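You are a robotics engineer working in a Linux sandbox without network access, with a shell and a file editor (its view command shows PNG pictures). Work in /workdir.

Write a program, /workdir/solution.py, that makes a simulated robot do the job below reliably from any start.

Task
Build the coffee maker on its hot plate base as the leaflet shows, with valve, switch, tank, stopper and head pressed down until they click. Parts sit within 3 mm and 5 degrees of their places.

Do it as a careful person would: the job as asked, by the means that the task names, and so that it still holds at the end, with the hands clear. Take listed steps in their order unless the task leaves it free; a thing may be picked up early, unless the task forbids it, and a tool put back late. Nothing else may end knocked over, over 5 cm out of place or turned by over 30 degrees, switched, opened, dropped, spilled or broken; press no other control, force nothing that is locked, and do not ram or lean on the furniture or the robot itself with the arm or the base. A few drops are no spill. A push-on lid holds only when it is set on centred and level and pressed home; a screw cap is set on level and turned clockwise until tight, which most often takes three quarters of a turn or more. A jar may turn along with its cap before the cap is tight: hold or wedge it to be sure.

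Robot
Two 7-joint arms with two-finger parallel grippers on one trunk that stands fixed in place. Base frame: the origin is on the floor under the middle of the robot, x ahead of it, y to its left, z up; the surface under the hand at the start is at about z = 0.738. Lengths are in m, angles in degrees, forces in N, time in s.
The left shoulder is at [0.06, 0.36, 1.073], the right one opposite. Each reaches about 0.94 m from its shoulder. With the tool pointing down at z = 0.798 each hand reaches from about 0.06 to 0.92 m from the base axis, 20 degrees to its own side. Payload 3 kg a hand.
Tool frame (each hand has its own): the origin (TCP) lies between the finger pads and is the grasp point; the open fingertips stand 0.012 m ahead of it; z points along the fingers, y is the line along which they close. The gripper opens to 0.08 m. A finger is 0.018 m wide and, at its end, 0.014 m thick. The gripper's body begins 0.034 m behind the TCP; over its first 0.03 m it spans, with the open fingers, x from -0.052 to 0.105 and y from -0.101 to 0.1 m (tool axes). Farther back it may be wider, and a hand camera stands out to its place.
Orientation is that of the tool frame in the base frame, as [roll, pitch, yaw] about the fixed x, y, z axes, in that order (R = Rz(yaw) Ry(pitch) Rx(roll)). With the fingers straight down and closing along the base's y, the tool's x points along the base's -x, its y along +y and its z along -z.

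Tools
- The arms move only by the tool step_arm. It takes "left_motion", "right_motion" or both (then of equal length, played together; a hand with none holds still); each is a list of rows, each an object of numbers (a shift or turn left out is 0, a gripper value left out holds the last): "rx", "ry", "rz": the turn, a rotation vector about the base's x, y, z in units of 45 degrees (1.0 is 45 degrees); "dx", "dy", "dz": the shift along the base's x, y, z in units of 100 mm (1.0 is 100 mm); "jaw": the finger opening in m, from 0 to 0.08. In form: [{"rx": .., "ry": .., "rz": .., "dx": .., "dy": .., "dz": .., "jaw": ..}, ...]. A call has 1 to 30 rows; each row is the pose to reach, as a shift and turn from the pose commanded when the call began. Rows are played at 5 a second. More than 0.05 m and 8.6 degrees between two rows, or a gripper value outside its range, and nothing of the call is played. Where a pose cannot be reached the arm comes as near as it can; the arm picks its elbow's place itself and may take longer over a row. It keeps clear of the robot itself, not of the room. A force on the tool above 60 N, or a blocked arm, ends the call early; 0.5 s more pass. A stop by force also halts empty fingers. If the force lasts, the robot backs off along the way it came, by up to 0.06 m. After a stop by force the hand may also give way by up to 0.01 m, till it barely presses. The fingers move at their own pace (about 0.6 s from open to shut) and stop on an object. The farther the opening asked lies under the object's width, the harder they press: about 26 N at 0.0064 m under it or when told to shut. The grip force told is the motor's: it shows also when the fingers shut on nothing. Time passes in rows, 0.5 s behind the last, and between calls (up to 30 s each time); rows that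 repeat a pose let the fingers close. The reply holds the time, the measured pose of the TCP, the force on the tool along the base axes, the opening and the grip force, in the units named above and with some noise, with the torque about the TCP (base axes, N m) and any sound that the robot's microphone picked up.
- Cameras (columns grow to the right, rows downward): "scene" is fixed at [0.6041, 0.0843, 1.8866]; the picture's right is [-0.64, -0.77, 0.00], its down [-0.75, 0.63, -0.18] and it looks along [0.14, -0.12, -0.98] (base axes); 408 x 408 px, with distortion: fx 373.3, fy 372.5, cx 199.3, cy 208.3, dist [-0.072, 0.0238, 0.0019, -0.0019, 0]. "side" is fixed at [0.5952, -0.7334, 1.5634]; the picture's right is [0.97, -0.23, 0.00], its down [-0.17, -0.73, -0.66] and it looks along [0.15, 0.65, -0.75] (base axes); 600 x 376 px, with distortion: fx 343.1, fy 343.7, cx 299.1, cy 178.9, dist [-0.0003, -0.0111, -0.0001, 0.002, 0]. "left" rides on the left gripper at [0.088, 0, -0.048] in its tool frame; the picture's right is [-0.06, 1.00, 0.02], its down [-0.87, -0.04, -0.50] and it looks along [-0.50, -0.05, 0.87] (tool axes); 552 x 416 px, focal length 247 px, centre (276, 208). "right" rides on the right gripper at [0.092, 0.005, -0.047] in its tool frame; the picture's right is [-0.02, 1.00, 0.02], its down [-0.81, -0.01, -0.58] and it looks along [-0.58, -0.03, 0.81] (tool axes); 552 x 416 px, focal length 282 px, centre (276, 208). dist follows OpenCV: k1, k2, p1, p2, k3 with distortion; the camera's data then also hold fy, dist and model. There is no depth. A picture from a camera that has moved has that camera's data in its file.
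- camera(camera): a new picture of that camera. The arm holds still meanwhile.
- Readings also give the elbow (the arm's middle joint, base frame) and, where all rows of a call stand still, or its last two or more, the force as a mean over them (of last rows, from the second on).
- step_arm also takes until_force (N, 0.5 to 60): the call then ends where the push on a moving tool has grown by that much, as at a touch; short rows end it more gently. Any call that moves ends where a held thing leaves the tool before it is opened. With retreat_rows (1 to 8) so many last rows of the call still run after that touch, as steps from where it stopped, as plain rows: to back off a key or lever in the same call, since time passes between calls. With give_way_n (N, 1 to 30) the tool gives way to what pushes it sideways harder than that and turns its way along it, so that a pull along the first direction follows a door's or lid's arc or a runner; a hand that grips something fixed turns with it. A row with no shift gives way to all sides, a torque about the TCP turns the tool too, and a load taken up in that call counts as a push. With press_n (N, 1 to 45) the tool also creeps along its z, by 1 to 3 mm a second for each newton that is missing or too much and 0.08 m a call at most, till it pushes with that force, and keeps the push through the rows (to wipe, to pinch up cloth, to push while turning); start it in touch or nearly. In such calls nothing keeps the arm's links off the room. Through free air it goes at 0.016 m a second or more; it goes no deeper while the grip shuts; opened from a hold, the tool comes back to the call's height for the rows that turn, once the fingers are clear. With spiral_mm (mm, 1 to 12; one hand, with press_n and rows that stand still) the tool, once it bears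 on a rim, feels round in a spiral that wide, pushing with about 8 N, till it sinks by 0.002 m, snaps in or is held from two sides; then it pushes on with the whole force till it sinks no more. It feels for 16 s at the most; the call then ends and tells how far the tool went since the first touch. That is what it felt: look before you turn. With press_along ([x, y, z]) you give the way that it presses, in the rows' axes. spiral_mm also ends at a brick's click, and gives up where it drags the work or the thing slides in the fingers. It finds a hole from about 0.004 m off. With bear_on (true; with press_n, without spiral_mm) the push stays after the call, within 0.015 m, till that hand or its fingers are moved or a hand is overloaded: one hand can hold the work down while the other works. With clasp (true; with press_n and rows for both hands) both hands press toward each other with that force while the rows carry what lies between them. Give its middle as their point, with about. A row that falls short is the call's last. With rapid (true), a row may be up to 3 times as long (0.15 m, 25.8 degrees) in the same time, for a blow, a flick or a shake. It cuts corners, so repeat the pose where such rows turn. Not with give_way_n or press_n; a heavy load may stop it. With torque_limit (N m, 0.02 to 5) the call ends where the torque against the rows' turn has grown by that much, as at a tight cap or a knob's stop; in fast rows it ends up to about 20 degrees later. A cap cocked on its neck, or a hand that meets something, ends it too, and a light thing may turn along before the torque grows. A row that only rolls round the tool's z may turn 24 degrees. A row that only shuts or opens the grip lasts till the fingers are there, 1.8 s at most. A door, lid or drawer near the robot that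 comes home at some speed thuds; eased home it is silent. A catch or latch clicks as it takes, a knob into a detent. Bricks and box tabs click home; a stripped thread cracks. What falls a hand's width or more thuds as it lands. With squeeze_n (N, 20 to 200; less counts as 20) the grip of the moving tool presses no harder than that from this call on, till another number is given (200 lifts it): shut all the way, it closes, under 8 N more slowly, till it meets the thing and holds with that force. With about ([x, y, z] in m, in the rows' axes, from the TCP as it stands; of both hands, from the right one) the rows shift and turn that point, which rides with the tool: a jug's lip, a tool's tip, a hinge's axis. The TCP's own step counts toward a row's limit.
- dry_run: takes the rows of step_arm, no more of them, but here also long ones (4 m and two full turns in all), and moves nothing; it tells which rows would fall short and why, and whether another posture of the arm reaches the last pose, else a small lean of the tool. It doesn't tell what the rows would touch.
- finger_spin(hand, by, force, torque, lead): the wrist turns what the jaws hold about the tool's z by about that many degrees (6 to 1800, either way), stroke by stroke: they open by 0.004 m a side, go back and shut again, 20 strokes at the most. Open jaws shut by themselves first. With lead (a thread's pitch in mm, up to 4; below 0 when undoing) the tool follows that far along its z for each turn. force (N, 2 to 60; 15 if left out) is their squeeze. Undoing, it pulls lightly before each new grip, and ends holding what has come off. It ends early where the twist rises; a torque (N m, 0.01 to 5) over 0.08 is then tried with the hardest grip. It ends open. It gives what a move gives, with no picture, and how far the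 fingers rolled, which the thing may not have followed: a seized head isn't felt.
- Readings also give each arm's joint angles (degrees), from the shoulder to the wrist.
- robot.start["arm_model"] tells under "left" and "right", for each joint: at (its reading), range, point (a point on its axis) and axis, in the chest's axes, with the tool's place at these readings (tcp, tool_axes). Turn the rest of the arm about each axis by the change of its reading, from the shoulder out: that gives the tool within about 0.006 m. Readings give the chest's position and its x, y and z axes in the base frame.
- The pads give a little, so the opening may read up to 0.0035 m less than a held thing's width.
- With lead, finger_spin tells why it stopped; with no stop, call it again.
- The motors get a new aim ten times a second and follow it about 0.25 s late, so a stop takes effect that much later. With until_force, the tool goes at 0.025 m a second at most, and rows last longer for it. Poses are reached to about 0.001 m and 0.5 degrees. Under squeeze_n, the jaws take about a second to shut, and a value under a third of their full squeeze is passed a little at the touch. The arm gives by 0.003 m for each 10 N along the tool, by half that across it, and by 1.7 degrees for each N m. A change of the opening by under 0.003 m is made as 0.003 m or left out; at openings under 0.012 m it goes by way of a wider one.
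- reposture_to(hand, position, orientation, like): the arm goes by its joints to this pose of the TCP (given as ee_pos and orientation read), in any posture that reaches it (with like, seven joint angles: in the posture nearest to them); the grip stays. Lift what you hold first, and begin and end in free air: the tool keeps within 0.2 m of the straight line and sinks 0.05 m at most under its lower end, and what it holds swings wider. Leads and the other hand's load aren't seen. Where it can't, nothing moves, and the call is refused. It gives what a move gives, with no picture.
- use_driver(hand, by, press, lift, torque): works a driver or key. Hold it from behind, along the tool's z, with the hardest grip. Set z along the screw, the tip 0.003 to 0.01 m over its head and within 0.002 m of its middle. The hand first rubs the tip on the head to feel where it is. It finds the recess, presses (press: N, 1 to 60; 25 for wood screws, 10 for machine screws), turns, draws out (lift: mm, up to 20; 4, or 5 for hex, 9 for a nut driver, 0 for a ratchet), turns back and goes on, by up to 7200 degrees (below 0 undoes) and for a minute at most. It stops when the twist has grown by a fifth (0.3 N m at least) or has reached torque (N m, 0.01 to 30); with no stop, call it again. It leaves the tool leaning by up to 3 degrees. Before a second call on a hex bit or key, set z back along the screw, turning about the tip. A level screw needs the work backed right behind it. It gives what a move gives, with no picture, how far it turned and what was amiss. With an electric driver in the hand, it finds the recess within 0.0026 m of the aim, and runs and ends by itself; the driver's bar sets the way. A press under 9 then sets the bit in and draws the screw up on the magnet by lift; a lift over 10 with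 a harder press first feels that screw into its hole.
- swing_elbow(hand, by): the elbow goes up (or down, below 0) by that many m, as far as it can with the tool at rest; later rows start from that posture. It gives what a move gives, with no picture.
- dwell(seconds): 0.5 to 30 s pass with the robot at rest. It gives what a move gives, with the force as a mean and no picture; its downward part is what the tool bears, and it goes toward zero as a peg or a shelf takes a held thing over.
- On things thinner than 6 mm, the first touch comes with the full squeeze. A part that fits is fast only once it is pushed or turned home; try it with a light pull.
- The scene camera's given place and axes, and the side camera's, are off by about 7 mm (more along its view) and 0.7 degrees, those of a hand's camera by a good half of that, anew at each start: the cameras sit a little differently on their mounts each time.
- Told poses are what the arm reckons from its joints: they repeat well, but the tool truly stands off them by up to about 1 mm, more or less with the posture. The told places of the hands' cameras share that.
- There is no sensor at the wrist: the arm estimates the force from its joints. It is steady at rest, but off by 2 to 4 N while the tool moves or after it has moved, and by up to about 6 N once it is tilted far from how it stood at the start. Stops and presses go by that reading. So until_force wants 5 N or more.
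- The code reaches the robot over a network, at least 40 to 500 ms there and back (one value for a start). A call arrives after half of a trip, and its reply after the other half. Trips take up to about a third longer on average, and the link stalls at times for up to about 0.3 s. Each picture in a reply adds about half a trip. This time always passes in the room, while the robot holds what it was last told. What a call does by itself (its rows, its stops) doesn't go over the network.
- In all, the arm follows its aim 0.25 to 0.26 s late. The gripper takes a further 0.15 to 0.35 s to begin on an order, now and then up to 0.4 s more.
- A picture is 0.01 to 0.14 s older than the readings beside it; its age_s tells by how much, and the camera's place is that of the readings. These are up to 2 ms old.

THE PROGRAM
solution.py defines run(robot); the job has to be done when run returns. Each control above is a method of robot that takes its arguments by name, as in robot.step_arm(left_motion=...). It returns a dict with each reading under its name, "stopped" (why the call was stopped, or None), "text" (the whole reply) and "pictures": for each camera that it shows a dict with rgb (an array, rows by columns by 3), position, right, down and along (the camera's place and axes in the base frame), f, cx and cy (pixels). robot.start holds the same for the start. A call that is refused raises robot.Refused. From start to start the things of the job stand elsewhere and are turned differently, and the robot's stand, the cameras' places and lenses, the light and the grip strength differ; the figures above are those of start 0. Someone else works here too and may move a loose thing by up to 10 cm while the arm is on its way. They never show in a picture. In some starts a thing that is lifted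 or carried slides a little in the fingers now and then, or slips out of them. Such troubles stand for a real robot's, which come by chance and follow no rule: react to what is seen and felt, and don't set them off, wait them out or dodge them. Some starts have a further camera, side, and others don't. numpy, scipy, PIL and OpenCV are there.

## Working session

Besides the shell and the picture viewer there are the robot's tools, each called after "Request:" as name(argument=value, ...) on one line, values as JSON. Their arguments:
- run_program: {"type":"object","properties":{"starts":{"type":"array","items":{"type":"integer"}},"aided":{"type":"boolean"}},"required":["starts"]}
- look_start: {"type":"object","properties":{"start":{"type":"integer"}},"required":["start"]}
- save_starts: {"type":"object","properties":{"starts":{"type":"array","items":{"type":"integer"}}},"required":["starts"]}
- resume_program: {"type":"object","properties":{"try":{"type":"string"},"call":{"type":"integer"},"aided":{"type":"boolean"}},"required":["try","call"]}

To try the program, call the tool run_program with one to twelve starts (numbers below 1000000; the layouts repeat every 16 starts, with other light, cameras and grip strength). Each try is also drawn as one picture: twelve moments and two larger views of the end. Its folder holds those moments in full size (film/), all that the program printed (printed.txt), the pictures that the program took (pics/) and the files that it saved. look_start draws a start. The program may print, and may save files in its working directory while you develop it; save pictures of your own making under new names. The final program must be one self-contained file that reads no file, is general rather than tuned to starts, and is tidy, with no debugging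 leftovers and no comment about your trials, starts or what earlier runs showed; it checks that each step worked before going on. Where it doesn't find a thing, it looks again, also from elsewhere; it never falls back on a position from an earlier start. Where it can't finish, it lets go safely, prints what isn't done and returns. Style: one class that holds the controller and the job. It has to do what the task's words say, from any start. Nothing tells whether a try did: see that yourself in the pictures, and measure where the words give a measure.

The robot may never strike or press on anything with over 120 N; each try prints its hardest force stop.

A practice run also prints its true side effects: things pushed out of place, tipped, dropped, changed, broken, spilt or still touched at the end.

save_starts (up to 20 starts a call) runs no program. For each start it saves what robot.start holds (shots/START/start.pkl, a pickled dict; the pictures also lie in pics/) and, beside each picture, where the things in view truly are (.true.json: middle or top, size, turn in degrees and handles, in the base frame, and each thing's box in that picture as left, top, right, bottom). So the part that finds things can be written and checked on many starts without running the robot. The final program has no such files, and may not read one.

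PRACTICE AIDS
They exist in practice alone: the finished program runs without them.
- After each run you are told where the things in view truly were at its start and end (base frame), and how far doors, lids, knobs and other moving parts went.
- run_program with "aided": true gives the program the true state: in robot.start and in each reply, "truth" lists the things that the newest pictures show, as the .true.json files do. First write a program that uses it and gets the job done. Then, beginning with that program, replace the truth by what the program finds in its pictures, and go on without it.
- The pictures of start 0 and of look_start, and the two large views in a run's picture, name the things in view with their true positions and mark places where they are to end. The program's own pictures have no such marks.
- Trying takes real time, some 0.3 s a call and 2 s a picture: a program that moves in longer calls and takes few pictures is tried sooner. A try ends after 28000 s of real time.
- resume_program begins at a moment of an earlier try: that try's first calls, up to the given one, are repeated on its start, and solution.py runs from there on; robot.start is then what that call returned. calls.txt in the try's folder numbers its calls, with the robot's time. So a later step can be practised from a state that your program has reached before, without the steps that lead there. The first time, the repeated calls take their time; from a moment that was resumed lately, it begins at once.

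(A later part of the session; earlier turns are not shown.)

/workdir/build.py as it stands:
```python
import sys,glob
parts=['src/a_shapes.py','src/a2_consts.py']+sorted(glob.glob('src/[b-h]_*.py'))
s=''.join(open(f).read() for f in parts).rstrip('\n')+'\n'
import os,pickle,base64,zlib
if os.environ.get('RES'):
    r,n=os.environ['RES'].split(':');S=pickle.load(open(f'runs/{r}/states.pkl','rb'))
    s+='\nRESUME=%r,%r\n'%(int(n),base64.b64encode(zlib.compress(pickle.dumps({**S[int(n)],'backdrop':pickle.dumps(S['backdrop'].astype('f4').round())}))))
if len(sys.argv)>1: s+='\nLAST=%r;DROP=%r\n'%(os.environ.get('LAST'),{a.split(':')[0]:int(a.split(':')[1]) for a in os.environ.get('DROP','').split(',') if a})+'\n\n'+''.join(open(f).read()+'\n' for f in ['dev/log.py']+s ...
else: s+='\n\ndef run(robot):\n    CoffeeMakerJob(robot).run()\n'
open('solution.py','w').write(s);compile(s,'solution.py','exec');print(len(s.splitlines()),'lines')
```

```bash
cd /workdir && cat src/a2_consts.py src/d_motion.py
```

```text
# The parts in the leaflet's order.  Each sits on another one, at a place in that one's frame, and is
# guided over the last `entry` mm of its way down; the last `lip` mm are a close fit.
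# A grip is (x, y, lowest height of the fingers, turn of the closing line from the part's y, width,
# greatest lean of the hand, cost); a ROUGH one serves only to shift the part on the table.
# A part that clicks has a `push`: (height, turn, opening) for the fingertips to press on it.
ROUGH = 50
RIM = [(np.cos(a), np.sin(a), np.degrees(a) - 90) for a in np.radians([45, 70, 95, 120, 145, 215, 240, 265, 290, 315])]
PARTS = {
    'switch': Record(on='base', at=(84.1, -55.8, 17.4), entry=15.4, round=False, lip=15.4, push=(27.8, 0, 0),
                     grips=[(0, 0, 19.8, 0, 12.4, 10, 0), (0, 0, 19.8, 90, 18.6, 10, 1),
                            (0, 0, 6, 0, 17.4, 0, ROUGH), (0, 0, 6, 90, 23.2, 0, ROUGH)]),
    'valve': Record(on='base', at=(-67.3, -35.2, 17.8), entry=15.5, round=True, lip=15.5, push=(33.3, 0, 0),
                    grips=[(0, 0, 17, 0, 14, 20, 0), (0, 0, 8, 0, 14, 0, ROUGH)]),
    'tube': Record(on='base', at=(-67.3, 0, 17.7), entry=15.5, round=True, lip=15.5, push=None,
                   grips=[(0, 0, 165, 0, 9.6, 60, 0), (0, 0, 120, 0, 9.6, 0, 0)] + [(0, 0, z, 0, 9.6, 0, ROUGH) for z in (35, 80)]),
    'tank': Record(on='base', at=(-67.3, 0, 33.1), entry=186, round=False, lip=6.8, push=(155.8, 90, 52),
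                   grips=[(0, y, z, 90, 64.2, 40, abs(y) / 30 + (z - 132) / 8)
                          for y in (0, -30, 30, -38, 38) for z in (132, 140)]
                   + [(0, y, 134, 0, 2.3, 40, ROUGH) for y in (-59.3, 59.3)]),
    'jug': Record(on='base', at=(39.3, 0, 36.2), entry=4, round=False, lip=0, push=None,
                  grips=[(52, 0, 71, 0, 15.8, 40, 0), (77, 0, 42, 0, 17.8, 60, ROUGH)]
                  + [(35.7 * x, 35.7 * y, 80.5, a, 4.7, 35, 4) for x, y, a in RIM]),
    'stopper': Record(on='jug', at=(0, 0, 85.6), entry=7.2, round=True, lip=7, push=(22.5, 0, 0),
                      grips=[(0, 0, 11.6, 0, 22, 30, 0)]),
    'head': Record(on='tank', at=(66.1, 0, 147.9), entry=8, round=False, lip=8, push=(46.3, 0, 0),
                   grips=[(-23.3, 0, 12.5, 90, 6.5, 40, 0), (-23.3, 0, 20, 90, 6.5, 40, 2)]
                   + [(x, y, 24, 90, 2.2, 45, ROUGH) for x in (-98, 98) for y in (-25, 0, 25)]
                   + [(0, y, 24, 0, 2.2, 40, ROUGH) for y in (-61.4, 61.4)]),
    'cone': Record(on='head', at=(40.5, 0, -30.6), entry=42, round=True, lip=0, push=None,
                   grips=[(0, 43.5, 46.3, 0, 3.1, 40, 0)]),
    'mesh': Record(on='cone', at=(0, 0, 3.9), entry=53, round=False, lip=0, push=None,
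                   grips=[(0, 0, 37, 0, 7.6, 40, 0)]
                   + [(38.7 * x, 38.7 * y, 38, a, 3.6, 40, ROUGH) for x, y, a in RIM if abs(y) > 0.8]),
    'arm': Record(on='head', at=(-10.4, 0, 27.7), entry=10.2, round=False, lip=0, push=None,
                  grips=[(-32, 0, 1.5, 0, 12.6, 30, 0), (8, 0, 1.5, 0, 12.6, 40, ROUGH)]),
    'cover': Record(on='head', at=(0, 0, 40.1), entry=6.3, round=False, lip=6.3, push=None,
                    grips=[(0, 0, 10.5, 0, 11.8, 30, 0)]),
}
LOOSE_FIT = 'jug', 'stopper', 'cone', 'mesh', 'arm'
TWOFOLD = 'switch', 'mesh', 'cover'  # these look the same after half a turn
ON_TUBE = {'tank': 0, 'arm': -56}  # where along its x a part goes over the tube
SOCKET_TO_SADDLE = 44
# Some parts are dabbed down till they slip in: how far apart the points are, and how deep that is.
DABS = {'valve': (1.0, 3), 'tank': (2.2, 4), 'arm': (1.8, 4)}
SEARCH_ORDER = ['cover', 'tank', 'stopper', 'cone', 'mesh', 'tube', 'valve', 'switch', 'arm', 'head', 'jug']

# Where the right hand goes to look over the bench: x, y, z, twist and lean.  The left one mirrors it.
SURVEY = [(680, -220, 1050, -70, 0), (600, -340, 1080, 0, 15), (620, -80, 1030, 0, 10),
          (700, -140, 1030, 90, 0), (700, -60, 1030, 175, -20), (760, -340, 1060, 175, -25)]

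TABLE, UNKNOWN = 0, 1
OPPONENT = np.array([[0.3, 0.45, 0.25], [1.0, -1.0, 0.0], [-0.6, -0.6, 1.2]])
PALETTE = np.array(list(COLOURS.values())) @ OPPONENT.T
BLOOM = 0.22  # pixels by which a bright area spreads over a dark one
VIEW_DOUBT = [0.6, 0.25, 0.25]  # by how much the hand's height and tilt may be off in a view
# How far a part may be off in the fingers, along and about the tool's axes.
FIRM, SLID, SWUNG = (0.4, 0.3, 0.4, 0.3, 0.4, 0.3), (3, 0.3, 5, 0.3, 0.4, 0.3), (2, 0.3, 4, 1.5, 5, 1.5)
PICTURE_SPOTS = (0, 0), (-0.4, 0), (0.4, 0), (0, -0.35)  # where in a picture a thing is well seen
TABLE_HEIGHT = 738.0  # roughly, till it is measured
CELL = 3.0  # of the grid on which things are searched for
BENCH = (500, 1020), (-620, 740)
BACK_OF_BENCH = (760, 1200), (-700, 780)
STAND_FLOOR = 2.8  # how high over the table a part stands in its stand
FOUND, SURE = 0.45, 0.55  # shares of a thing's edges that have to be seen
CHAMFER = 2.5  # a part that is this deep in a close fit has found it
ENGAGED = 0.65  # and it stays there once no more than this share of the fit is left
LYING = 12  # a part that is tilted more has fallen over
LEVEL = 0.02  # the fingers never point higher than this
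TRIES = 8
SOFT_GRIP, FULL_GRIP = 20, 200  # N; the jaws close softly while they square a part up
SIDES = {'left': 1, 'right': -1}
DOWN = np.diag([-1.0, 1.0, -1.0, 1.0])
UP = np.array([0.0, 0.0, 1.0])
TIP = 11.3  # from the TCP to the fingertips
PAD_EDGES = [((8.05, 9.94, -3.4), (8.05, 9.94, 6.6)), ((-7.4, 8.56, -4.95), (6.6, 8.56, -4.95)),
             ((-8.95, 1.5, -4.93), (-8.95, 6.5, -4.93)), ((8.05, 7, 10.85), (8.05, 0.5, 10.85))]
UPPER_ARM, FOREARM, FOREARM_BEND, WRIST_OFFSET, HAND_LENGTH = 326.6, 392.7, 12.1, 88.0, 207.0
REST_JOINTS = [0, -20, 0, 135, 0, 65, 0]


class CoffeeMakerJob:
    def __init__(self, robot):
        self.robot = robot
        self.reply = robot.start
        chest = np.asarray(robot.start['chest position'])
        self.shoulders = {hand: 1000 * (chest + robot.start['arm_model'][hand]['point'][0]) for hand in SIDES}
        self.mounts = {hand: np.eye(4) for hand in SIDES}
        self.aims = {hand: self.tool(hand) for hand in SIDES}
        self.brackets = {}
        self.table = TABLE_HEIGHT
        self.poses = {}
        self.backdrop = np.zeros((1, 3))
        self.built = ['base']
        self.lost = {}
        self.failed_grips = []
        self.room = None
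        self.held = None
        self.clicked = False
        self.set_scale(1.0)

    # ------------------------------------------------------------------ the robot

    def call(self, control, **arguments):
        reply = getattr(self.robot, control)(**arguments)
        if 'left_ee_pos' in reply:
            self.reply = reply
        self.clicked |= any(sound in str(reply.get('heard')) for sound in ('snap', 'click'))
        return reply

    def tool(self, hand):
        pose = self.shift(*np.asarray(self.reply[hand + '_ee_pos']) * 1000)
        pose[:3, :3] = Rotation.from_euler('xyz', self.reply[hand + '_orientation'], degrees=True).as_matrix()
        return pose

    def width(self, hand):
        return self.reply[hand + '_width'] * 1000

    def force(self, hand):
        return np.asarray(self.reply.get(hand + '_mean force', self.reply[hand + '_wrist_force']), float)

    def look(self, hand):
        return self.make_view(hand, self.call('camera', camera=hand)['pictures'][hand])

    def play(self, hand, poses, jaw=None, **options):
        """Plays tool poses as rows and keeps track of the commanded pose; tells whether they all ran."""
        for first in range(0, len(poses), 30):
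            start, rows, batch = self.aims[hand], [], poses[first:first + 30]
            for pose in batch:
                numbers = np.r_[(pose - start)[:3, 3] / 100, self.rotation(pose @ inv(start)) / 45]
                rows.append(dict(zip(('dx', 'dy', 'dz', 'rx', 'ry', 'rz'), numbers.round(6).tolist())))
                if jaw is not None:
                    rows[-1]['jaw'] = float(np.clip(jaw, 0, 80)) / 1000
            stopped = self.call('step_arm', **{hand + '_motion': rows}, **options)['stopped']
            self.aims[hand] = self.tool(hand) if stopped or 'measured one' in self.reply['text'] else batch[-1]
            if stopped and "row's line" in stopped:
                line = np.linspace([start] + batch[:-1], batch, 50).reshape(-1, 4, 4)
                self.aims[hand] = line[np.linalg.norm((line - self.tool(hand))[:, :3, 3], axis=1).argmin()]
            if stopped:
                return False
        return True

    def twist(self, hand, tool):
        """The hand's turn about the vertical, counted so that it never passes the wrist's stop."""
        heading = np.degrees(np.arctan2(*(tool[:3, 3] - self.shoulders[hand])[1::-1]))
        middle = heading - 45 * SIDES[hand]
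        turn = np.degrees(np.arctan2(-tool[1, 0] - tool[0, 1], tool[1, 1] - tool[0, 0]))
        return middle + (turn - middle + 180) % 360 - 180

    def between(self, hand, start, goal, step, eased=True):
        """Poses on the straight way to a goal, at most `step` mm and 7.5 degrees apart."""
        twist = self.twist(hand, goal) - self.twist(hand, start)
        lean = self.rotation(goal @ inv(self.turn(z=twist) @ start))
        way = (goal - start)[:3, 3]
        count = int(np.ceil(max(np.linalg.norm(way) / step, np.hypot(twist, np.linalg.norm(lean)) / 7.2, 0.1)))
        paces = np.convolve(np.ones(count), np.ones(min(count + 1, 3) if eased else 1))
        poses = []
        for share in np.cumsum(paces) / paces.sum():
            poses.append(self.turn(*share * lean) @ self.turn(z=share * twist) @ start)
            poses[-1][:3, 3] = start[:3, 3] + share * way
        return poses

    def move(self, hand, *goals, step=40, hold=1, **options):
        stops = [self.aims[hand], *goals]
        poses = [pose for a, b in zip(stops, goals) for pose in self.between(hand, a, b, step)]
        return self.play(hand, poses + poses[-1:] * hold, **options)

    def lower(self, hand, goal, steps=3):
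        """Comes down onto a pose in short steps, each of which takes out what the arm is off by."""
        drop = self.aims[hand][2, 3] - goal[2, 3]
        shift, turn = np.zeros(3), np.zeros(3)
        for height in np.linspace(min(drop, 2.5 * steps), 0, steps + 1)[1:]:
            aim = self.turn(*turn) @ goal
            aim[:3, 3] = goal[:3, 3] + shift + height * UP
            if not self.move(hand, aim, step=5, until_force=8):
                return False
            shift += 0.7 * ((goal - self.tool(hand))[:3, 3] + height * UP)
            turn += 0.5 * self.rotation(goal @ inv(self.tool(hand)))
        return True

    def rise(self, hand, height, **options):
        return self.move(hand, self.shift(z=height) @ self.aims[hand], **{'step': 12, **options})

    def set_jaw(self, hand, opening, **options):
        return self.play(hand, [self.aims[hand]] * 3, jaw=opening, **options)

    def press(self, hand, limit=50, travel=30):
        """Pushes straight down, harder step by step, till a click or the limit; then eases off."""
        start, idle = self.aims[hand], self.force(hand)
        inward = self.unit((self.shoulders[hand] - start[:3, 3]) * (1, 1, 0))
        push = np.zeros(3)
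        while not self.clicked and push[2] < limit - 3 and start[2, 3] - self.tool(hand)[2, 3] < travel:
            depth = 0.33 * min(15, limit - push[2] + 2)
            way = depth * (0.15 * inward - UP) + push * (0.12, 0.12, 0)
            if not self.move(hand, self.shift(*way) @ self.aims[hand], step=2, hold=2):
                break
            push = self.force(hand) - idle
        self.move(hand, self.shift(z=self.tool(hand)[2, 3] - start[2, 3]) @ start, step=6)

    def rest_pose(self, hand):
        return self.shift(470, 420 * SIDES[hand], self.table + 370) @ DOWN

    def park(self, hand):
        """Takes the hand to its own side and puts the arm in its resting posture."""
        rest = self.rest_pose(hand)
        if np.linalg.norm((self.tool(hand) - rest)[:3, 3]) > 10:
            self.travel(hand, rest)
            self.call('reposture_to', hand=hand, position=(rest[:3, 3] / 1000).tolist(),
                      orientation=[180, 0, 180], like=REST_JOINTS)
            self.aims[hand] = self.tool(hand)

    def travel(self, hand, goal, **options):
        route = self.route(hand, self.aims[hand], goal, max(self.width(hand), options.get('jaw', 0)))
        if route is None:
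            raise RuntimeError('no free way for the hand')
        if not self.move(hand, *route, step=30 if self.held else 42, **options):
            raise RuntimeError(self.reply['stopped'])

    # ------------------------------------------------------------------ planning

    def posture(self, hand, tools):
        """Wrist and elbow for tool poses, with the elbow up, and the strain; above 1 is out of reach."""
        tools = np.reshape(tools, (-1, 4, 4))
        back, ahead, shoulder = tools[:, :3, 0], tools[:, :3, 2], self.shoulders[hand]

        def across(vectors, axes):
            return self.unit(vectors - axes * (vectors * axes).sum(-1, keepdims=True))

        def angle(a, b):
            return np.degrees(np.arccos(np.clip((a * b).sum(1), -1, 1)))

        flange = tools[:, :3, 3] - HAND_LENGTH * ahead
        offset = across((flange - shoulder) * (1, 1, 0), ahead)
        for _ in range(12):
            wrist = flange - WRIST_OFFSET * offset
            span = np.linalg.norm(wrist - shoulder, axis=1, keepdims=True)
            line = (wrist - shoulder) / span
            dip = np.arccos(np.clip((FOREARM ** 2 + span ** 2 - UPPER_ARM ** 2) / (2 * FOREARM * span), -1, 1))
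            elbow_line, axis = (line * np.cos(a) - across(UP, line) * np.sin(a)
                                for a in (dip, dip + np.radians(FOREARM_BEND)))
            offset = self.unit(offset + 0.8 * across(axis, ahead))
        roll = angle(across(-ahead, axis), across(UP, axis))
        spin = np.degrees(np.arctan2((np.cross(offset, back) * ahead).sum(1), -(offset * back).sum(1)))
        spin = np.abs((spin * SIDES[hand] + 225) % 360 - 180)
        strain = np.max([(span[:, 0] - 640) / 68, (400 - span[:, 0]) / 100, (45 - angle(axis, ahead)) / 31,
                         (roll - 30) / 65, (spin - 100) / 54, 0 * roll], axis=0)
        return Record(flange=flange, wrist=wrist, elbow=wrist - FOREARM * elbow_line, strain=strain)

    def obstacles(self, poses, without=None, grain=9.0):
        cloud = np.vstack([self.apply(pose, self.models[name].cloud)
                           for name, pose in poses.items() if name != without] + [self.backdrop])
        cells = np.floor(cloud / grain).astype(np.int64) @ (1 << 40, 1 << 20, 1)
        return cloud[np.unique(cells, return_index=True)[1]].astype(np.float32)

    @staticmethod
    def gap(points, boxes):
        """The least distance from points to boxes (low, high); below 0 inside."""
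        low, high = boxes[:, :3].min(0) - 40, boxes[:, 3:].max(0) + 40
        points = points[((points > low) & (points < high)).all(1), None]
< truncated 42 characters >- points, points - boxes[:, 3:])
        return (np.linalg.norm(np.maximum(outside, 0), axis=2) + np.minimum(outside.max(2), 0)).min(initial=40.0)

    def hand_gap(self, points, opening, margin=3):
        """How near the fingers and, less a margin, the palm come to points in the tool's frame."""
        beside = np.c_[points[:, 0], np.abs(points[:, 1]) - opening / 2, points[:, 2]]
        return min(self.gap(beside, self.models['finger'].boxes[:, 1:]),
                   self.gap(points, self.models['palm'].boxes[:, 1:]) - margin)

    def clearance(self, hand, tool, opening, cloud, load=None):
        """How near the hand, its load and the forearm come to the cloud, and the palm to the table."""
        arm = self.posture(hand, tool)
        cloud = cloud[np.abs(cloud - arm.flange).max(1) < 400]
        local = self.apply(inv(tool), cloud)
        gaps = [self.hand_gap(local, opening), self.palm_height(tool), arm.wrist[0, 2] - self.table - 85]
        high = cloud[cloud[:, 2] > arm.wrist[0, 2] - 125]
        for point in np.linspace(arm.wrist[0], arm.elbow[0], 9)[:5]:
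            gaps.append(np.linalg.norm(high - point, axis=1).min(initial=200) - 80)
        if load:
            model = self.models[load.name]
            gaps.append(self.gap(self.apply(inv(load.pose), local), np.r_[model.low, model.high][None]))
            gaps.append(self.apply(tool @ load.pose, model.cloud[::5])[:, 2].min() - self.table)
        return min(gaps)

    def route(self, hand, start, goal, opening):
        """Stops on a free way between two poses: straight if it can be, else round about or higher."""
        load = self.held if self.held and self.held.hand == hand else None
        cloud, machine = self.obstacles(self.poses), self.poses.get('base', np.eye(4))[:3, 3]
        ends = [(end[:3, 3], self.clearance(hand, end, opening, cloud, load) - 3) for end in (start, goal)]
        limit = max(1.05, self.posture(hand, [start, goal]).strain.max() + 0.03)

        def free(a, b, margin):
            poses = self.between(hand, a, b, 20, False)
            return self.posture(hand, poses).strain.max() < limit and all(
                self.clearance(hand, pose, opening, cloud, load)
                > min(margin, *(gap + 0.15 * np.linalg.norm((pose[:3, 3] - at)[:2]) for at, gap in ends))
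                for pose in poses[2::3] + poses[1::3] + poses[::3])

        def exits(end, lift, margin):
            inward, away = self.unit(np.array([self.shoulders[hand] - end[:3, 3], end[:3, 3] - machine]) * (1, 1, 0))
            steps = [pull * inward for pull in (0, 50, 120, -60)] + [push * away for push in (60, 130)]
            stops = [self.shift(*step + UP * max(0, lift - end[2, 3])) @ end for step in steps]
            return [stop for stop in stops if free(end, stop, margin)]

        for margin in (25, 12, 4):
            if free(start, goal, margin):
                return [goal]
            for lift in min(start[2, 3], goal[2, 3]) + np.arange(0, 440, 40):
                for a, b in product(exits(start, lift, margin), exits(goal, lift, margin)):
                    if free(a, b, margin):
                        return [a, b, goal]
        return None

    def tip_height(self, tool, opening):
        """How high over the table the lowest corner of the fingertips is."""
        return tool[2, 3] + TIP * tool[2, 2] - np.abs(tool[2, :2]) @ (9, opening / 2 + 14) - self.table

    def palm_height(self, tool):
        palm = self.models['palm'].boxes
        return np.minimum(palm[:, 1:4] * tool[2, :3], palm[:, 4:] * tool[2, :3]).sum(1).min() + tool[2, 3] - self.table - 2

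    def grips(self, name, source):
        """All ways to hold a part, cheapest first; those that differ only by a round part's turn go together."""
        part, found, lying = PARTS[name], [], self.tilt(source) > LYING
        for number, (x, y, floor, turn, width, most, cost) in enumerate(part.grips):
            width, most = width * self.scale, 135 if lying else most
            opening = min(80, max(13, width + 10))
            flips = (0, 180) if lying or y or not part.round else (0,)
            for lean, flip in product(range(-most, most + 1, 5), flips):
                pose = self.turn(z=turn + flip) @ self.turn(y=lean) @ DOWN
                depth = TIP * np.cos(np.radians(lean)) + 9 * abs(np.sin(np.radians(lean)))
                overlap = self.models[name].high[2] - floor * self.scale
                pose[:3, 3] = np.array([x, y, floor]) * self.scale + UP * depth
                pose[:2, 3] -= pose[:2, 2] * np.clip(TIP - overlap, 0, 3)
                if (source @ pose)[2, 2] > LEVEL and not (part.round and y):
                    continue
                lift = max(0, 0.8 - self.tip_height(source @ pose, opening))
                pose[:3, 3] += lift * source[2, :3]
                if lift < 12 and self.hand_gap(self.apply(inv(pose), self.models[name].cloud), opening, 1) > -1.5:
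                    found.append([Record(pose=self.turn(z=a) @ pose, width=width, opening=opening, kind=(number, flip),
                                         cost=cost + (lean / 20) ** 2, slant=name == 'jug' and 'head' in self.built)
                                  for a in range(0, 360, 15 if part.round else 360)])
        return sorted(found, key=lambda alike: alike[0].cost)

    def over(self, pose, grip, height):
        """The tool's pose at a height over a grip; under the head the hand has to come in at a slant."""
        tool = pose @ grip.pose
        return self.shift(*-0.7 * height * grip.slant * tool[:2, 2], height) @ tool

    def rate(self, hand, grip, pose, lift, cloud):
        """The cost of holding a part at a pose by a grip and of lifting it from there."""
        tool = pose @ grip.pose
        if tool[2, 2] > LEVEL or self.tip_height(tool, grip.opening) < 0.5 or self.palm_height(tool) < 1:
            return np.inf
        tools = [self.over(pose, grip, z) for z in np.linspace(0, lift, 2 + int(lift / 60))]
        strain = self.posture(hand, tools).strain.max()
        if strain > 1 + 0.08 * grip.slant:
            return np.inf
        gap = min(self.clearance(hand, tool, grip.opening, cloud) for tool in tools)
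        if gap < 1:
            return np.inf
        return 4 * strain ** 3 + 12 / gap + abs(self.twist(hand, tools[0])) / 180

    def plan(self, name, poses, spots=None):
        """The best hand and grip to bring a part to its seat, or to one of some spots; a round part may end turned."""
        source, cloud = poses[name], self.obstacles(poses, without=name, grain=3.0)
        targets, lift = ([self.seat(name)], PARTS[name].entry + 30) if spots is None else (spots, 60)
        best = Record(cost=np.inf)
        for alike, hand in product(self.grips(name, source), SIDES):
            if alike[0].cost + 0.6 > best.cost or (alike[0].cost >= ROUGH and spots is None):
                break
            picks = [self.rate(hand, grip, source, 60, cloud) for grip in alike]
            cost = alike[0].cost + min(picks) + 10 * self.failed_grips.count((name, hand, alike[0].kind))
            for target in targets:
                if cost + 0.6 >= best.cost:
                    break
                places = [self.rate(hand, grip, target, lift, cloud) for grip in alike]
                if cost + min(places) < best.cost:
                    best = Record(cost=cost + min(places), name=name, hand=hand, pick=alike[np.argmin(picks)],
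                                  place=alike[np.argmin(places)], spot=None if spots is None else target)
                cost += 0.1
        return best if best.cost < np.inf else None

    def vantage(self, hand, point, distance, views):
        """A free pose nearby from which the hand's camera sees a point, and from another side than in the views."""
        eye, cloud = inv(np.median(self.brackets[hand], axis=0)), self.obstacles(self.poses)
        twist, tools, costs = self.twist(hand, self.aims[hand]), [], []
        for turn, lean, spot, far in product(range(-150, 181, 30), (-30, -15, 0, 15), PICTURE_SPOTS, (1, 1.3, 1.7)):
            tool = self.turn(y=lean) @ self.turn(z=twist + turn) @ DOWN
            tool[:3, 3] = point - self.apply(tool @ eye, np.r_[spot, 1] * distance * far)
            effort = np.linalg.norm((tool - self.aims[hand])[:3, 3]) / 3 + abs(self.twist(hand, tool) - twist) + abs(lean)
            tools.append(tool)
            costs.append(effort + 150 * far + 40 * np.linalg.norm(spot))
        sights = self.unit((tools @ eye)[:, :3, 3] - point)
        novelty = np.full(len(tools), 0.6)
        for view in views:
            novelty = np.minimum(novelty, np.linalg.norm(sights - self.unit(self.eye(view)[:3, 3] - point), axis=1))
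        hidden = self.cast(list(self.poses.items()), point, sights)[0] > UNKNOWN
        for index in np.argsort(costs - 500 * novelty + 250 * hidden):
            if self.posture(hand, tools[index]).strain[0] < 0.85 and self.clearance(hand, tools[index], 80, cloud) > 30:
                return tools[index]
        raise RuntimeError('no free place to look from')

    def side_look(self, view):
        """A free pose near that of a view, from which the camera sees the machine past the part in the hand."""
        hand, cloud, options = view.camera, self.obstacles(self.poses), [(0, view.tool)]
        back = self.unit(view.tool[:3, 0] * (1, 1, 0))
        for x, y, z in product((0, 70, 140), (-190, -140, -90, 90, 140, 190), (0, 50)):
            step = self.shift(*x * back + y * view.tool[:3, 1] + z * UP)
            tool = step @ view.tool
            if self.posture(hand, tool).strain[0] < 0.9 and self.clearance(hand, tool, view.opening, cloud, self.held) > 20:
                imagined = Record(**{**vars(view), 'told': step @ view.told,
                                     'hands': [(name, step @ pose) for name, pose in view.hands]})
                options.append((sum(len(self.expected_edges(imagined, name, self.poses, 6).points) ** 0.7
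                                    for name in ('base', 'tube', 'head') if name in self.built), tool))
        return max(options, key=lambda option: option[0])[1]

    def free_spots(self, name, stances, count):
        """Places on the table with room all round the part in one of the stances, the handiest first."""
        model, source = self.models[name], self.poses[name]
        others = KDTree(self.obstacles(self.poses, without=name)[:, :2])
        (x0, x1), (y0, y1) = BENCH
        options = []
        for x, y, stance in product(range(x0, x1, 30), range(y0, y1, 30), stances):
            pose = self.shift(x - stance[0, 3], y - stance[1, 3]) @ stance
            outline = self.apply(pose, model.cloud[::7])[:, :2]
            if (outline @ self.room[:, :2].T + self.room[:, 2]).max() < 0:
                room = others.query(outline)[0].min() - 3
                if room > 15:
                    effort = abs(x - 640) + 0.5 * abs(y) + 0.2 * np.linalg.norm((pose - source)[:2, 3])
                    options.append((effort - 2 * min(room, 70), pose))
        spots = np.zeros((0, 4, 4))
        for _, pose in sorted(options, key=lambda option: option[0]):
            if (np.linalg.norm((pose - spots)[:, :2] * (100, 100, 100, 1), axis=(1, 2)) > 50).all():
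                spots = np.r_[spots, [pose]]
        return spots[:count]

    def upright(self, pose):
        return self.shift(*pose[:2, 3], self.table) @ self.turn(z=self.yaw(pose))

    def stances(self, name, tilt, turns):
        """A fallen part's pose, raised or lowered to a tilt, with its top toward each of some directions."""
        pose = self.poses[name]
        ahead = self.turn(z=-np.degrees(np.arctan2(pose[1, 2], pose[0, 2]))) @ pose
        return [self.grounded(name, self.turn(z=turn) @ self.turn(y=tilt - self.tilt(pose)) @ ahead) for turn in turns]

    def own_move(self, name, poses):
        """A move of a part to a place on the table where it is better to take.

        A fallen part is raised so far that it stands up by itself when it is let go.
        """
        source = poses[name]
        if not self.plan(name, poses, [source]):
            return None
        goals, stances = None, [self.upright(self.seat(name)), self.upright(source)]
        if self.tilt(source) > LYING:
            stances = self.stances(name, 90 if name == 'tube' else self.tilt(source), (70, -70, 130, -130))
            if name != 'tube':
                goals = self.free_spots(name, self.stances(name, 8, range(0, 360, 40)), 300)
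                plan = self.plan(name, poses, goals)
                if plan:
                    return plan
        for spot in self.free_spots(name, stances, 32):
            plan = self.plan(name, poses, [spot])
            if plan and self.plan(name, {**poses, name: spot}, goals):
                return plan
        return None

    def detour(self, name):
        """A move on the table, of the part itself or of a neighbour that is in the hand's way."""
        plan, source = self.own_move(name, self.poses), self.poses[name]
        if plan:
            return plan
        loose = [other for other in PARTS if other not in self.built + [name]
                 and (other + ' stand' not in SHAPES or self.tilt(self.poses[other]) > LYING)]
        near = sorted(loose, key=lambda other: np.linalg.norm((self.poses[other] - source)[:2, 3]))[:5]
        near = [other for other in near if self.plan(other, self.poses, [self.poses[other]])]
        for group in [[other] for other in near] + [near[:count + 1] for count in range(1, len(near))]:
            rest = {other: pose for other, pose in self.poses.items() if other not in group}
            wish = self.plan(name, rest) or self.own_move(name, rest)
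            for other in group if wish else ():
                pose = self.poses[other]
                stances = [pose] if self.tilt(pose) > LYING else [self.upright(self.seat(other)), self.upright(pose)]
                clear = [spot for spot in [pose, *self.free_spots(other, stances, 40)]
                         if self.rate(wish.hand, wish.pick, source, 60, self.obstacles({other: spot}, grain=3.0)) < np.inf]
                plan = clear and clear[0] is not pose and self.plan(other, self.poses, clear)
                if plan:
                    return plan
        self.lost[name] = source
        raise RuntimeError('there is no way to take it')

    def grounded(self, name, pose):
        """The pose, raised or lowered till the part rests on the table."""
        return self.shift(z=self.table - self.apply(pose, self.models[name].cloud)[:, 2].min()) @ pose

    def seat(self, name):
        """Where a part belongs, from the pose of the part that carries it."""
        part = PARTS[name]
        pose = self.poses[part.on] @ self.shift(*np.array(part.at) * self.scale)
        if part.on in PARTS and PARTS[part.on].round:
            pose[:3, :3] = self.poses[PARTS[part.on].on][:3, :3]
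        return pose
```

```bash
cd /workdir && python3 build.py dev/x3.py && cat dev/x3.py dev/drop.py && cat sl.py sm.py ev.sh
```

```text
1703 lines
import sys
_print=print
class X(Logged):
    def note(s,*a): s.log('>',s.n,*a)
    def fit(s,g,views,slack,*a,**k):
        f=super().fit(g,views,slack,*a,**k);who=sys._getframe(1).f_code.co_name;n=next(iter(g))
        if who!='search' and (who!='check_loose' or f.count>25 and f.score<.5):
            fr=a[0] if a else k.get('frame',g[n]);s.log('   ',who,n,'%.2f'%f.score,f.count,s.six(inv(fr)@f.pose@inv(g[n])@fr))
        return f
    def search(s,n,*a,**k):
        f=super().search(n,*a,**k);s.log('    search',n,'%.2f'%f.score,f.count,s.six(f.pose));return f
    def survey(s):
        if s.resumed: return
        super().survey()
        if s.truth: s.note('survey scale %.3f/%.3f table %.1f/%.0f'%(s.scale,s.truth[LONG['base']]['size'][0]/.211,s.table,s.truth[LONG['base']]['foot_top_z'][0]*1000))
    def where(s,tag):
        if s.held: s.log('   ',tag,s.six(inv(s.seat(s.held.name))@s.carried()),'true',s.rel(s.held.name))
    def rel(s,n):
        if LONG[n] not in s.truth: return ''
        b=s.true_pose('base');t=s.truth[LONG[n]];k=s.poses;s.poses={'base':b}
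        for m in PARTS: s.poses[m]=s.seat(m)
        p=s.poses[n];s.poses=k
        return f1(np.r_[s.apply(inv(p),np.array(t['centre'])*1000)-s.models[n].centre,t['tilt'],0 if PARTS[n].round else (t['yaw']-s.yaw(b)+180)%360-180])
    def pick(s,p):
        n,spot=p.name,p.spot
        s.note('pick',n,p.hand,'%.0f'%p.cost,s.six(p.pick.pose@DOWN),'' if spot is None else 'to '+s.six(spot));super().pick(p)
    def nudge(s,n):
        s.note('nudge',n);super().nudge(n)
    def descend(s,t):
        s.where('over');h=super().descend(t);s.where('down');return h
    def review(s,h,n):
        super().review(h,n);s.note('review',n,s.six(inv(s.seat(n))@s.poses[n]),'true',s.rel(n),s.clicked)
    def advance(s,n):
        try: return super().advance(n)
        except Exception as e: s.note('TROUBLE',n,str(e)[:200]);raise
    def persist(s,step,n):
        if LAST in s.built and n not in s.built: return False
        if step.__name__=='install' and n in s.built: s.built.remove(n);return True
        return super().persist(step,n)
    def centre(s,n,*a):
        try: return super().centre(n,*a)
        except Exception as e: s.note('TROUBLE',n,str(e)[:200]);raise
def run(robot):
    s=X(robot)
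    try: s.run()
    except Exception: traceback.print_exc(file=s.out);print('CRASH')
    if s.truth:
        s.call('camera',camera='scene');s.note('END',*[n+s.rel(n) for n in s.built[1:]],'cpu %.0f'%(time.process_time()-s.t0))
    s.dump();s.out.flush()
_X=X
class X(_X):
    way=0;dropped=()
    def pick(s,p): s.way=0;super().pick(p)
    def play(s,hand,poses,jaw=None,**o):
        n=s.held and s.held.name
        if n in DROP and n not in s.dropped:
            d=s.way+np.cumsum(np.linalg.norm(np.diff([s.aims[hand]]+poses,axis=0)[:,:3,3],axis=1));s.way=d[-1]
            if d[-1]>DROP[n]:
                k=int(np.argmax(d>DROP[n]));s.dropped+=(n,)
                super().play(hand,poses[:k+1],jaw,**o);s.note('TEST DROP',n,s.six(s.carried()))
                super().play(hand,[s.aims[hand]]*3,s.held.width+8);super().play(hand,[s.aims[hand]]*3,0)
                return False
        return super().play(hand,poses,jaw,**o)
    def find_again(s,n):
        try: super().find_again(n)
        finally: t=s.truth[LONG[n]];s.note('true',n,f1(np.array(t['centre'])*1000),t['tilt'],'seen',f1(s.apply(s.poses[n],s.models[n].centre)) if n in s.poses else '',round(s.tilt(s.poses[n])) if n in s.poses else '')
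import sys,re,glob
for f in sorted(sum([glob.glob(f'runs/{p}*/log.txt') for p in sys.argv[1:]],[])):
    L=open(f).read().splitlines();o=[]
    for i,l in enumerate(L):
        m=re.match(r'> (\d+) TROUBLE (\w+) (.*)',l)
        if m and 'no way' not in l and 'met some' not in l:
            nxt=[x for x in L[i+1:i+400] if x.startswith('    search') or x.startswith('>')];k=next((a for a,x in enumerate(nxt) if x.startswith('>')),0)
            best=max(nxt[:k],key=lambda x:float(re.search(r'\d\.\d\d',x)[0]),default='')
            o.append('%s %s %s: %s'%(m[1],m[2],'SLIP' if 'slipped' in l or 'tool' in l else 'MOVED' if 'not where' in l or 'moved' in l else m[3][:30],re.sub(r'\.\d(?=[ \]])','',best[11:])))
    if o: print(f.split('/')[1].replace('_start',':'),' | '.join(o[:3]))
import sys,re,glob
# sm.py RUNGLOB : one compact paragraph per try
for d in sorted(glob.glob(f'runs/{sys.argv[1]}*')):
    o=[];cur=''
    for l in open(d+'/log.txt'):
        w=l.split()
        if l.startswith('>'):
            if w[2]=='pick': o.append('|%s@%s%s'%(w[3][:3],w[1],w[4][0])+('>' if ' to ' in l else ''))
            elif w[2]=='TROUBLE': o.append('!%s:%s'%(w[1],' '.join(w[4:])[-48:]))
            elif w[2]=='END':
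                E=[(n,[float(x) for x in v.split()]) for n,v in re.findall(r'(\w+)\[(.*?)\]',l)]
                o.append('\n   END %d %s cpu%s'%(len(E),[(n,v) for n,v in E if (v[0]**2+v[1]**2+v[2]**2)**.5>2.2 or max(v[3],abs(v[4]))>2],w[-1]))
            elif w[2] not in('review','survey'): o.append('<%s>'%' '.join(w[1:])[:90])
        elif w[:1]==['down']: o.append('%.0f'%float(w[3]))
        elif 'spiral_mm' in l: o.append('S')
        elif 'Error' in l or 'Traceback' in l: o.append(l.strip())
        if "'heard'" in l: o.append(re.search(r"'heard': '(.*?)'",l)[1].replace('snap','*'))
    print(d[5:],' '.join(o))
#!/bin/bash
# ev.sh RUN : events of a run
grep -hE "^>|search|Error|limit|File" /workdir/runs/$1*/log.txt | sed -E 's/-?0\.0\b/0/g; s/([0-9]{2})\.[0-9]([] ])/\1\2/g' | cut -c1-${2:-150}
```

Request:
run_program(starts=[123,124,125,126,127,128], aided=true)

```text
start 123: the program ran to its end; ended at 699 s after 401 calls; force stops 1, the hardest at 60 N; side effects: none; picture: runs/028_start123/film.png
truly, at the start (base frame, m): hot plate base middle [0.742, 0.036, 0.762], turned -80.0 degrees; riser tube middle [0.871, 0.014, 0.847], turned -92.0 degrees; steel jug middle [0.808, -0.172, 0.789], turned -113.0 degrees; filter cone middle [0.588, -0.397, 0.771], turned -115.0 degrees; mesh filter middle [0.772, -0.354, 0.769], turned -109.0 degrees; spray arm middle [0.588, -0.121, 0.75], turned -89.0 degrees; top cover middle [0.664, 0.398, 0.755], turned -86.0 degrees; inlet valve middle [0.623, 0.213, 0.762], turned -92.0 degrees; rocker switch middle [0.717, -0.109, 0.756], turned -79.0 degrees; water tank middle [0.734, 0.223, 0.821], turned -106.0 degrees; jug stopper middle [0.677, -0.192, 0.753], turned -78.0 degrees;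 brew head middle [0.888, 0.368, 0.766], turned -73.0 degrees
truly, at the end (base frame, m): hot plate base middle [0.743, 0.036, 0.762], turned -80.0 degrees; riser tube middle [0.731, 0.104, 0.862], turned -173.0 degrees; steel jug middle [0.752, -0.023, 0.826], turned -81.0 degrees; filter cone middle [0.75, -0.002, 0.924], turned 150.0 degrees; mesh filter middle [0.751, -0.002, 0.926], turned -81.0 degrees; spray arm middle [0.741, 0.049, 0.962], turned -80.0 degrees; top cover middle [0.743, 0.037, 0.98], turned -80.0 degrees; inlet valve middle [0.696, 0.098, 0.777], turned -38.0 degrees; rocker switch middle [0.701, -0.058, 0.774], turned -80.0 degrees; water tank middle [0.731, 0.104, 0.855], turned -80.0 degrees; jug stopper middle [0.749, -0.003, 0.877], turned -99.0 degrees; brew head middle [0.742, 0.038, 0.95], turned -80.0 degrees
The coffee maker is built.

start 124: the program ran to its end; ended at 779 s after 411 calls; force stops 0; side effects: none; picture: runs/028_start124/film.png
truly, at the start (base frame, m): hot plate base middle [0.748, 0.018, 0.752], turned -102.0 degrees; riser tube middle [0.88, 0.04, 0.838], turned -89.0 degrees; steel jug middle [0.811, -0.203, 0.779], turned -94.0 degrees; filter cone middle [0.783, -0.335, 0.761], turned -95.0 degrees; mesh filter middle [0.644, -0.38, 0.759], turned -66.0 degrees; spray arm middle [0.594, -0.218, 0.74], turned -83.0 degrees; top cover middle [0.722, 0.46, 0.745], turned -87.0 degrees; inlet valve middle [0.624, 0.228, 0.752], turned -90.0 degrees; rocker switch middle [0.605, 0.009, 0.746], turned -89.0 degrees; water tank middle [0.81, 0.179, 0.812], turned -96.0 degrees; jug stopper middle [0.667, -0.251, 0.744], turned -82.0 degrees; brew head middle [0.909, 0.38,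 0.756], turned -97.0 degrees
truly, at the end (base frame, m): hot plate base middle [0.747, 0.019, 0.752], turned -102.0 degrees; riser tube middle [0.762, 0.086, 0.853], turned -58.0 degrees; steel jug middle [0.734, -0.039, 0.816], turned -103.0 degrees; filter cone middle [0.739, -0.02, 0.915], turned -47.0 degrees; mesh filter middle [0.739, -0.019, 0.917], turned -102.0 degrees; spray arm middle [0.749, 0.03, 0.953], turned -102.0 degrees; top cover middle [0.748, 0.021, 0.971], turned -102.0 degrees; inlet valve middle [0.727, 0.094, 0.767], turned 63.0 degrees; rocker switch middle [0.673, -0.053, 0.764], turned -102.0 degrees; water tank middle [0.762, 0.086, 0.846], turned -102.0 degrees; jug stopper middle [0.739, -0.019, 0.867], turned 25.0 degrees; brew head middle [0.748, 0.02, 0.941], turned -102.0 degrees
The coffee maker is built.

start 125: the program ran to its end; ended at 741 s after 382 calls; force stops 2, the hardest at 60 N; side effects: none; picture: runs/028_start125/film.png
truly, at the start (base frame, m): hot plate base middle [0.698, 0.102, 0.756], turned -103.0 degrees; riser tube middle [0.849, 0.106, 0.838], turned -84.0 degrees; steel jug middle [0.821, -0.3, 0.782], turned -9.0 degrees; filter cone middle [0.767, -0.114, 0.764], turned -70.0 degrees; mesh filter middle [0.632, -0.321, 0.762], turned -108.0 degrees; spray arm middle [0.59, -0.127, 0.744], turned -85.0 degrees; top cover middle [0.599, 0.434, 0.749], turned -81.0 degrees; inlet valve middle [0.576, 0.269, 0.756], turned -84.0 degrees; rocker switch middle [0.643, -0.086, 0.75], turned -87.0 degrees; water tank middle [0.752, 0.26, 0.813], turned -98.0 degrees; jug stopper middle [0.663, -0.153, 0.748], turned -72.0 degrees; brew head middle [0.768, 0.478, 0.759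], turned -76.0 degrees
truly, at the end (base frame, m): hot plate base middle [0.698, 0.103, 0.756], turned -103.0 degrees; riser tube middle [0.713, 0.167, 0.852], turned -39.0 degrees; steel jug middle [0.684, 0.047, 0.817], turned -104.0 degrees; filter cone middle [0.689, 0.066, 0.911], turned -156.0 degrees; mesh filter middle [0.689, 0.067, 0.913], turned -104.0 degrees; spray arm middle [0.701, 0.115, 0.948], turned -103.0 degrees; top cover middle [0.698, 0.104, 0.965], turned -103.0 degrees; inlet valve middle [0.679, 0.175, 0.77], turned 82.0 degrees; rocker switch middle [0.626, 0.036, 0.768], turned -103.0 degrees; water tank middle [0.713, 0.167, 0.845], turned -103.0 degrees; jug stopper middle [0.689, 0.066, 0.866], turned 4.0 degrees; brew head middle [0.698, 0.104, 0.936], turned -103.0 degrees
cone: the cone is not where it was
The coffee maker is built.

start 126: the program ran to its end; ended at 955 s after 427 calls; force stops 0; side effects: none; picture: runs/028_start126/film.png
truly, at the start (base frame, m): hot plate base middle [0.658, 0.182, 0.753], turned -74.0 degrees; riser tube middle [0.842, 0.238, 0.837], turned -77.0 degrees; steel jug middle [0.841, 0.008, 0.779], turned -52.0 degrees; filter cone middle [0.827, -0.153, 0.761], turned -63.0 degrees; mesh filter middle [0.687, -0.197, 0.759], turned -97.0 degrees; spray arm middle [0.645, -0.037, 0.74], turned -101.0 degrees; top cover middle [0.546, 0.558, 0.746], turned -94.0 degrees; inlet valve middle [0.551, 0.364, 0.752], turned -77.0 degrees; rocker switch middle [0.722, 0.054, 0.747], turned -118.0 degrees; water tank middle [0.685, 0.371, 0.811], turned -76.0 degrees; jug stopper middle [0.712, -0.047, 0.744], turned -92.0 degrees; brew head middle [0.799, 0.522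, 0.756], turned -77.0 degrees
truly, at the end (base frame, m): hot plate base middle [0.659, 0.183, 0.753], turned -73.0 degrees; riser tube middle [0.64, 0.249, 0.852], turned -152.0 degrees; steel jug middle [0.676, 0.126, 0.816], turned -73.0 degrees; filter cone middle [0.671, 0.146, 0.913], turned -90.0 degrees; mesh filter middle [0.671, 0.146, 0.915], turned -73.0 degrees; spray arm middle [0.655, 0.195, 0.951], turned -73.0 degrees; top cover middle [0.659, 0.184, 0.969], turned -73.0 degrees; inlet valve middle [0.605, 0.238, 0.767], turned -60.0 degrees; rocker switch middle [0.629, 0.086, 0.765], turned -74.0 degrees; water tank middle [0.64, 0.248, 0.845], turned -73.0 degrees; jug stopper middle [0.67, 0.145, 0.867], turned 15.0 degrees; brew head middle [0.659, 0.185, 0.939], turned -73.0 degrees
The coffee maker is built.

start 127: the program ran to its end; ended at 743 s after 394 calls; force stops 0; side effects: none; picture: runs/028_start127/film.png
truly, at the start (base frame, m): hot plate base middle [0.738, -0.037, 0.76], turned -68.0 degrees; riser tube middle [0.892, -0.026, 0.841], turned -94.0 degrees; steel jug middle [0.787, -0.232, 0.785], turned -93.0 degrees; filter cone middle [0.734, -0.427, 0.768], turned -88.0 degrees; mesh filter middle [0.602, -0.372, 0.766], turned -102.0 degrees; spray arm middle [0.607, -0.218, 0.748], turned -104.0 degrees; top cover middle [0.73, 0.404, 0.753], turned -90.0 degrees; inlet valve middle [0.65, 0.18, 0.759], turned -94.0 degrees; rocker switch middle [0.619, -0.12, 0.754], turned -77.0 degrees; water tank middle [0.806, 0.146, 0.816], turned -122.0 degrees; jug stopper middle [0.689, -0.276, 0.751], turned -116.0 degrees; brew head middle [0.917, 0.326, 0.763], turned -94.0 degrees
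truly, at the end (base frame, m): hot plate base middle [0.738, -0.038, 0.76], turned -68.0 degrees; riser tube middle [0.714, 0.022, 0.855], turned -11.0 degrees; steel jug middle [0.759, -0.092, 0.82], turned -68.0 degrees; filter cone middle [0.752, -0.073, 0.913], turned -36.0 degrees; mesh filter middle [0.752, -0.073, 0.915], turned -68.0 degrees; spray arm middle [0.734, -0.028, 0.95], turned -68.0 degrees; top cover middle [0.737, -0.037, 0.967], turned -69.0 degrees; inlet valve middle [0.682, 0.01, 0.773], turned -92.0 degrees; rocker switch middle [0.717, -0.134, 0.771], turned -68.0 degrees; water tank middle [0.714, 0.022, 0.848], turned -68.0 degrees; jug stopper middle [0.752, -0.074, 0.869], turned -34.0 degrees; brew head middle [0.737, -0.037, 0.938], turned -68.0 degrees
The coffee maker is built.

start 128: the program ran to its end; ended at 863 s after 387 calls; force stops 0; side effects: cm tank on the floor; picture: runs/028_start128/film.png
truly, at the start (base frame, m): hot plate base middle [0.697, -0.018, 0.758], turned -119.0 degrees; riser tube middle [0.888, -0.022, 0.838], turned -94.0 degrees; steel jug middle [0.799, -0.245, 0.783], turned -102.0 degrees; filter cone middle [0.679, -0.442, 0.766], turned -107.0 degrees; mesh filter middle [0.793, -0.401, 0.764], turned -62.0 degrees; spray arm middle [0.595, -0.197, 0.746], turned -93.0 degrees; top cover middle [0.684, 0.353, 0.751], turned -107.0 degrees; inlet valve middle [0.646, 0.185, 0.757], turned -94.0 degrees; rocker switch middle [0.741, -0.187, 0.752], turned -115.0 degrees; water tank middle [0.813, 0.187, 0.813], turned -71.0 degrees; jug stopper middle [0.67, -0.276, 0.749], turned -114.0 degrees; brew head middle [0.862, 0.367, 0.761], turned -83.0 degrees
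truly, at the end (base frame, m): hot plate base middle [0.697, -0.019, 0.758], turned -118.0 degrees; riser tube middle [0.727, 0.039, 0.852], turned -17.0 degrees; steel jug middle [0.821, -0.246, 0.783], turned -119.0 degrees; filter cone middle [0.679, -0.442, 0.766], turned -107.0 degrees; mesh filter middle [0.793, -0.401, 0.764], turned -62.0 degrees; spray arm middle [0.595, -0.197, 0.746], turned -93.0 degrees; top cover middle [0.684, 0.353, 0.751], turned -107.0 degrees; inlet valve middle [0.698, 0.054, 0.771], turned -92.0 degrees; rocker switch middle [0.611, -0.064, 0.769], turned -118.0 degrees; water tank middle [0.536, -0.099, 0.057], turned 41.0 degrees; jug stopper middle [0.67, -0.276, 0.749], turned -114.0 degrees; brew head middle [0.862, 0.367, 0.761], turned -83.0 degrees
tank: stopped in row 10 (left hand): the held thing left the tool; the commanded pose is now the measured one
tank: the tank slipped out
tank: cannot find the tank
tank: cannot find the tank
tank: cannot find the tank
tank: cannot find the tank
tank: cannot find the tank
Not done: tank, jug, stopper, head, cone, mesh, arm, cover
```

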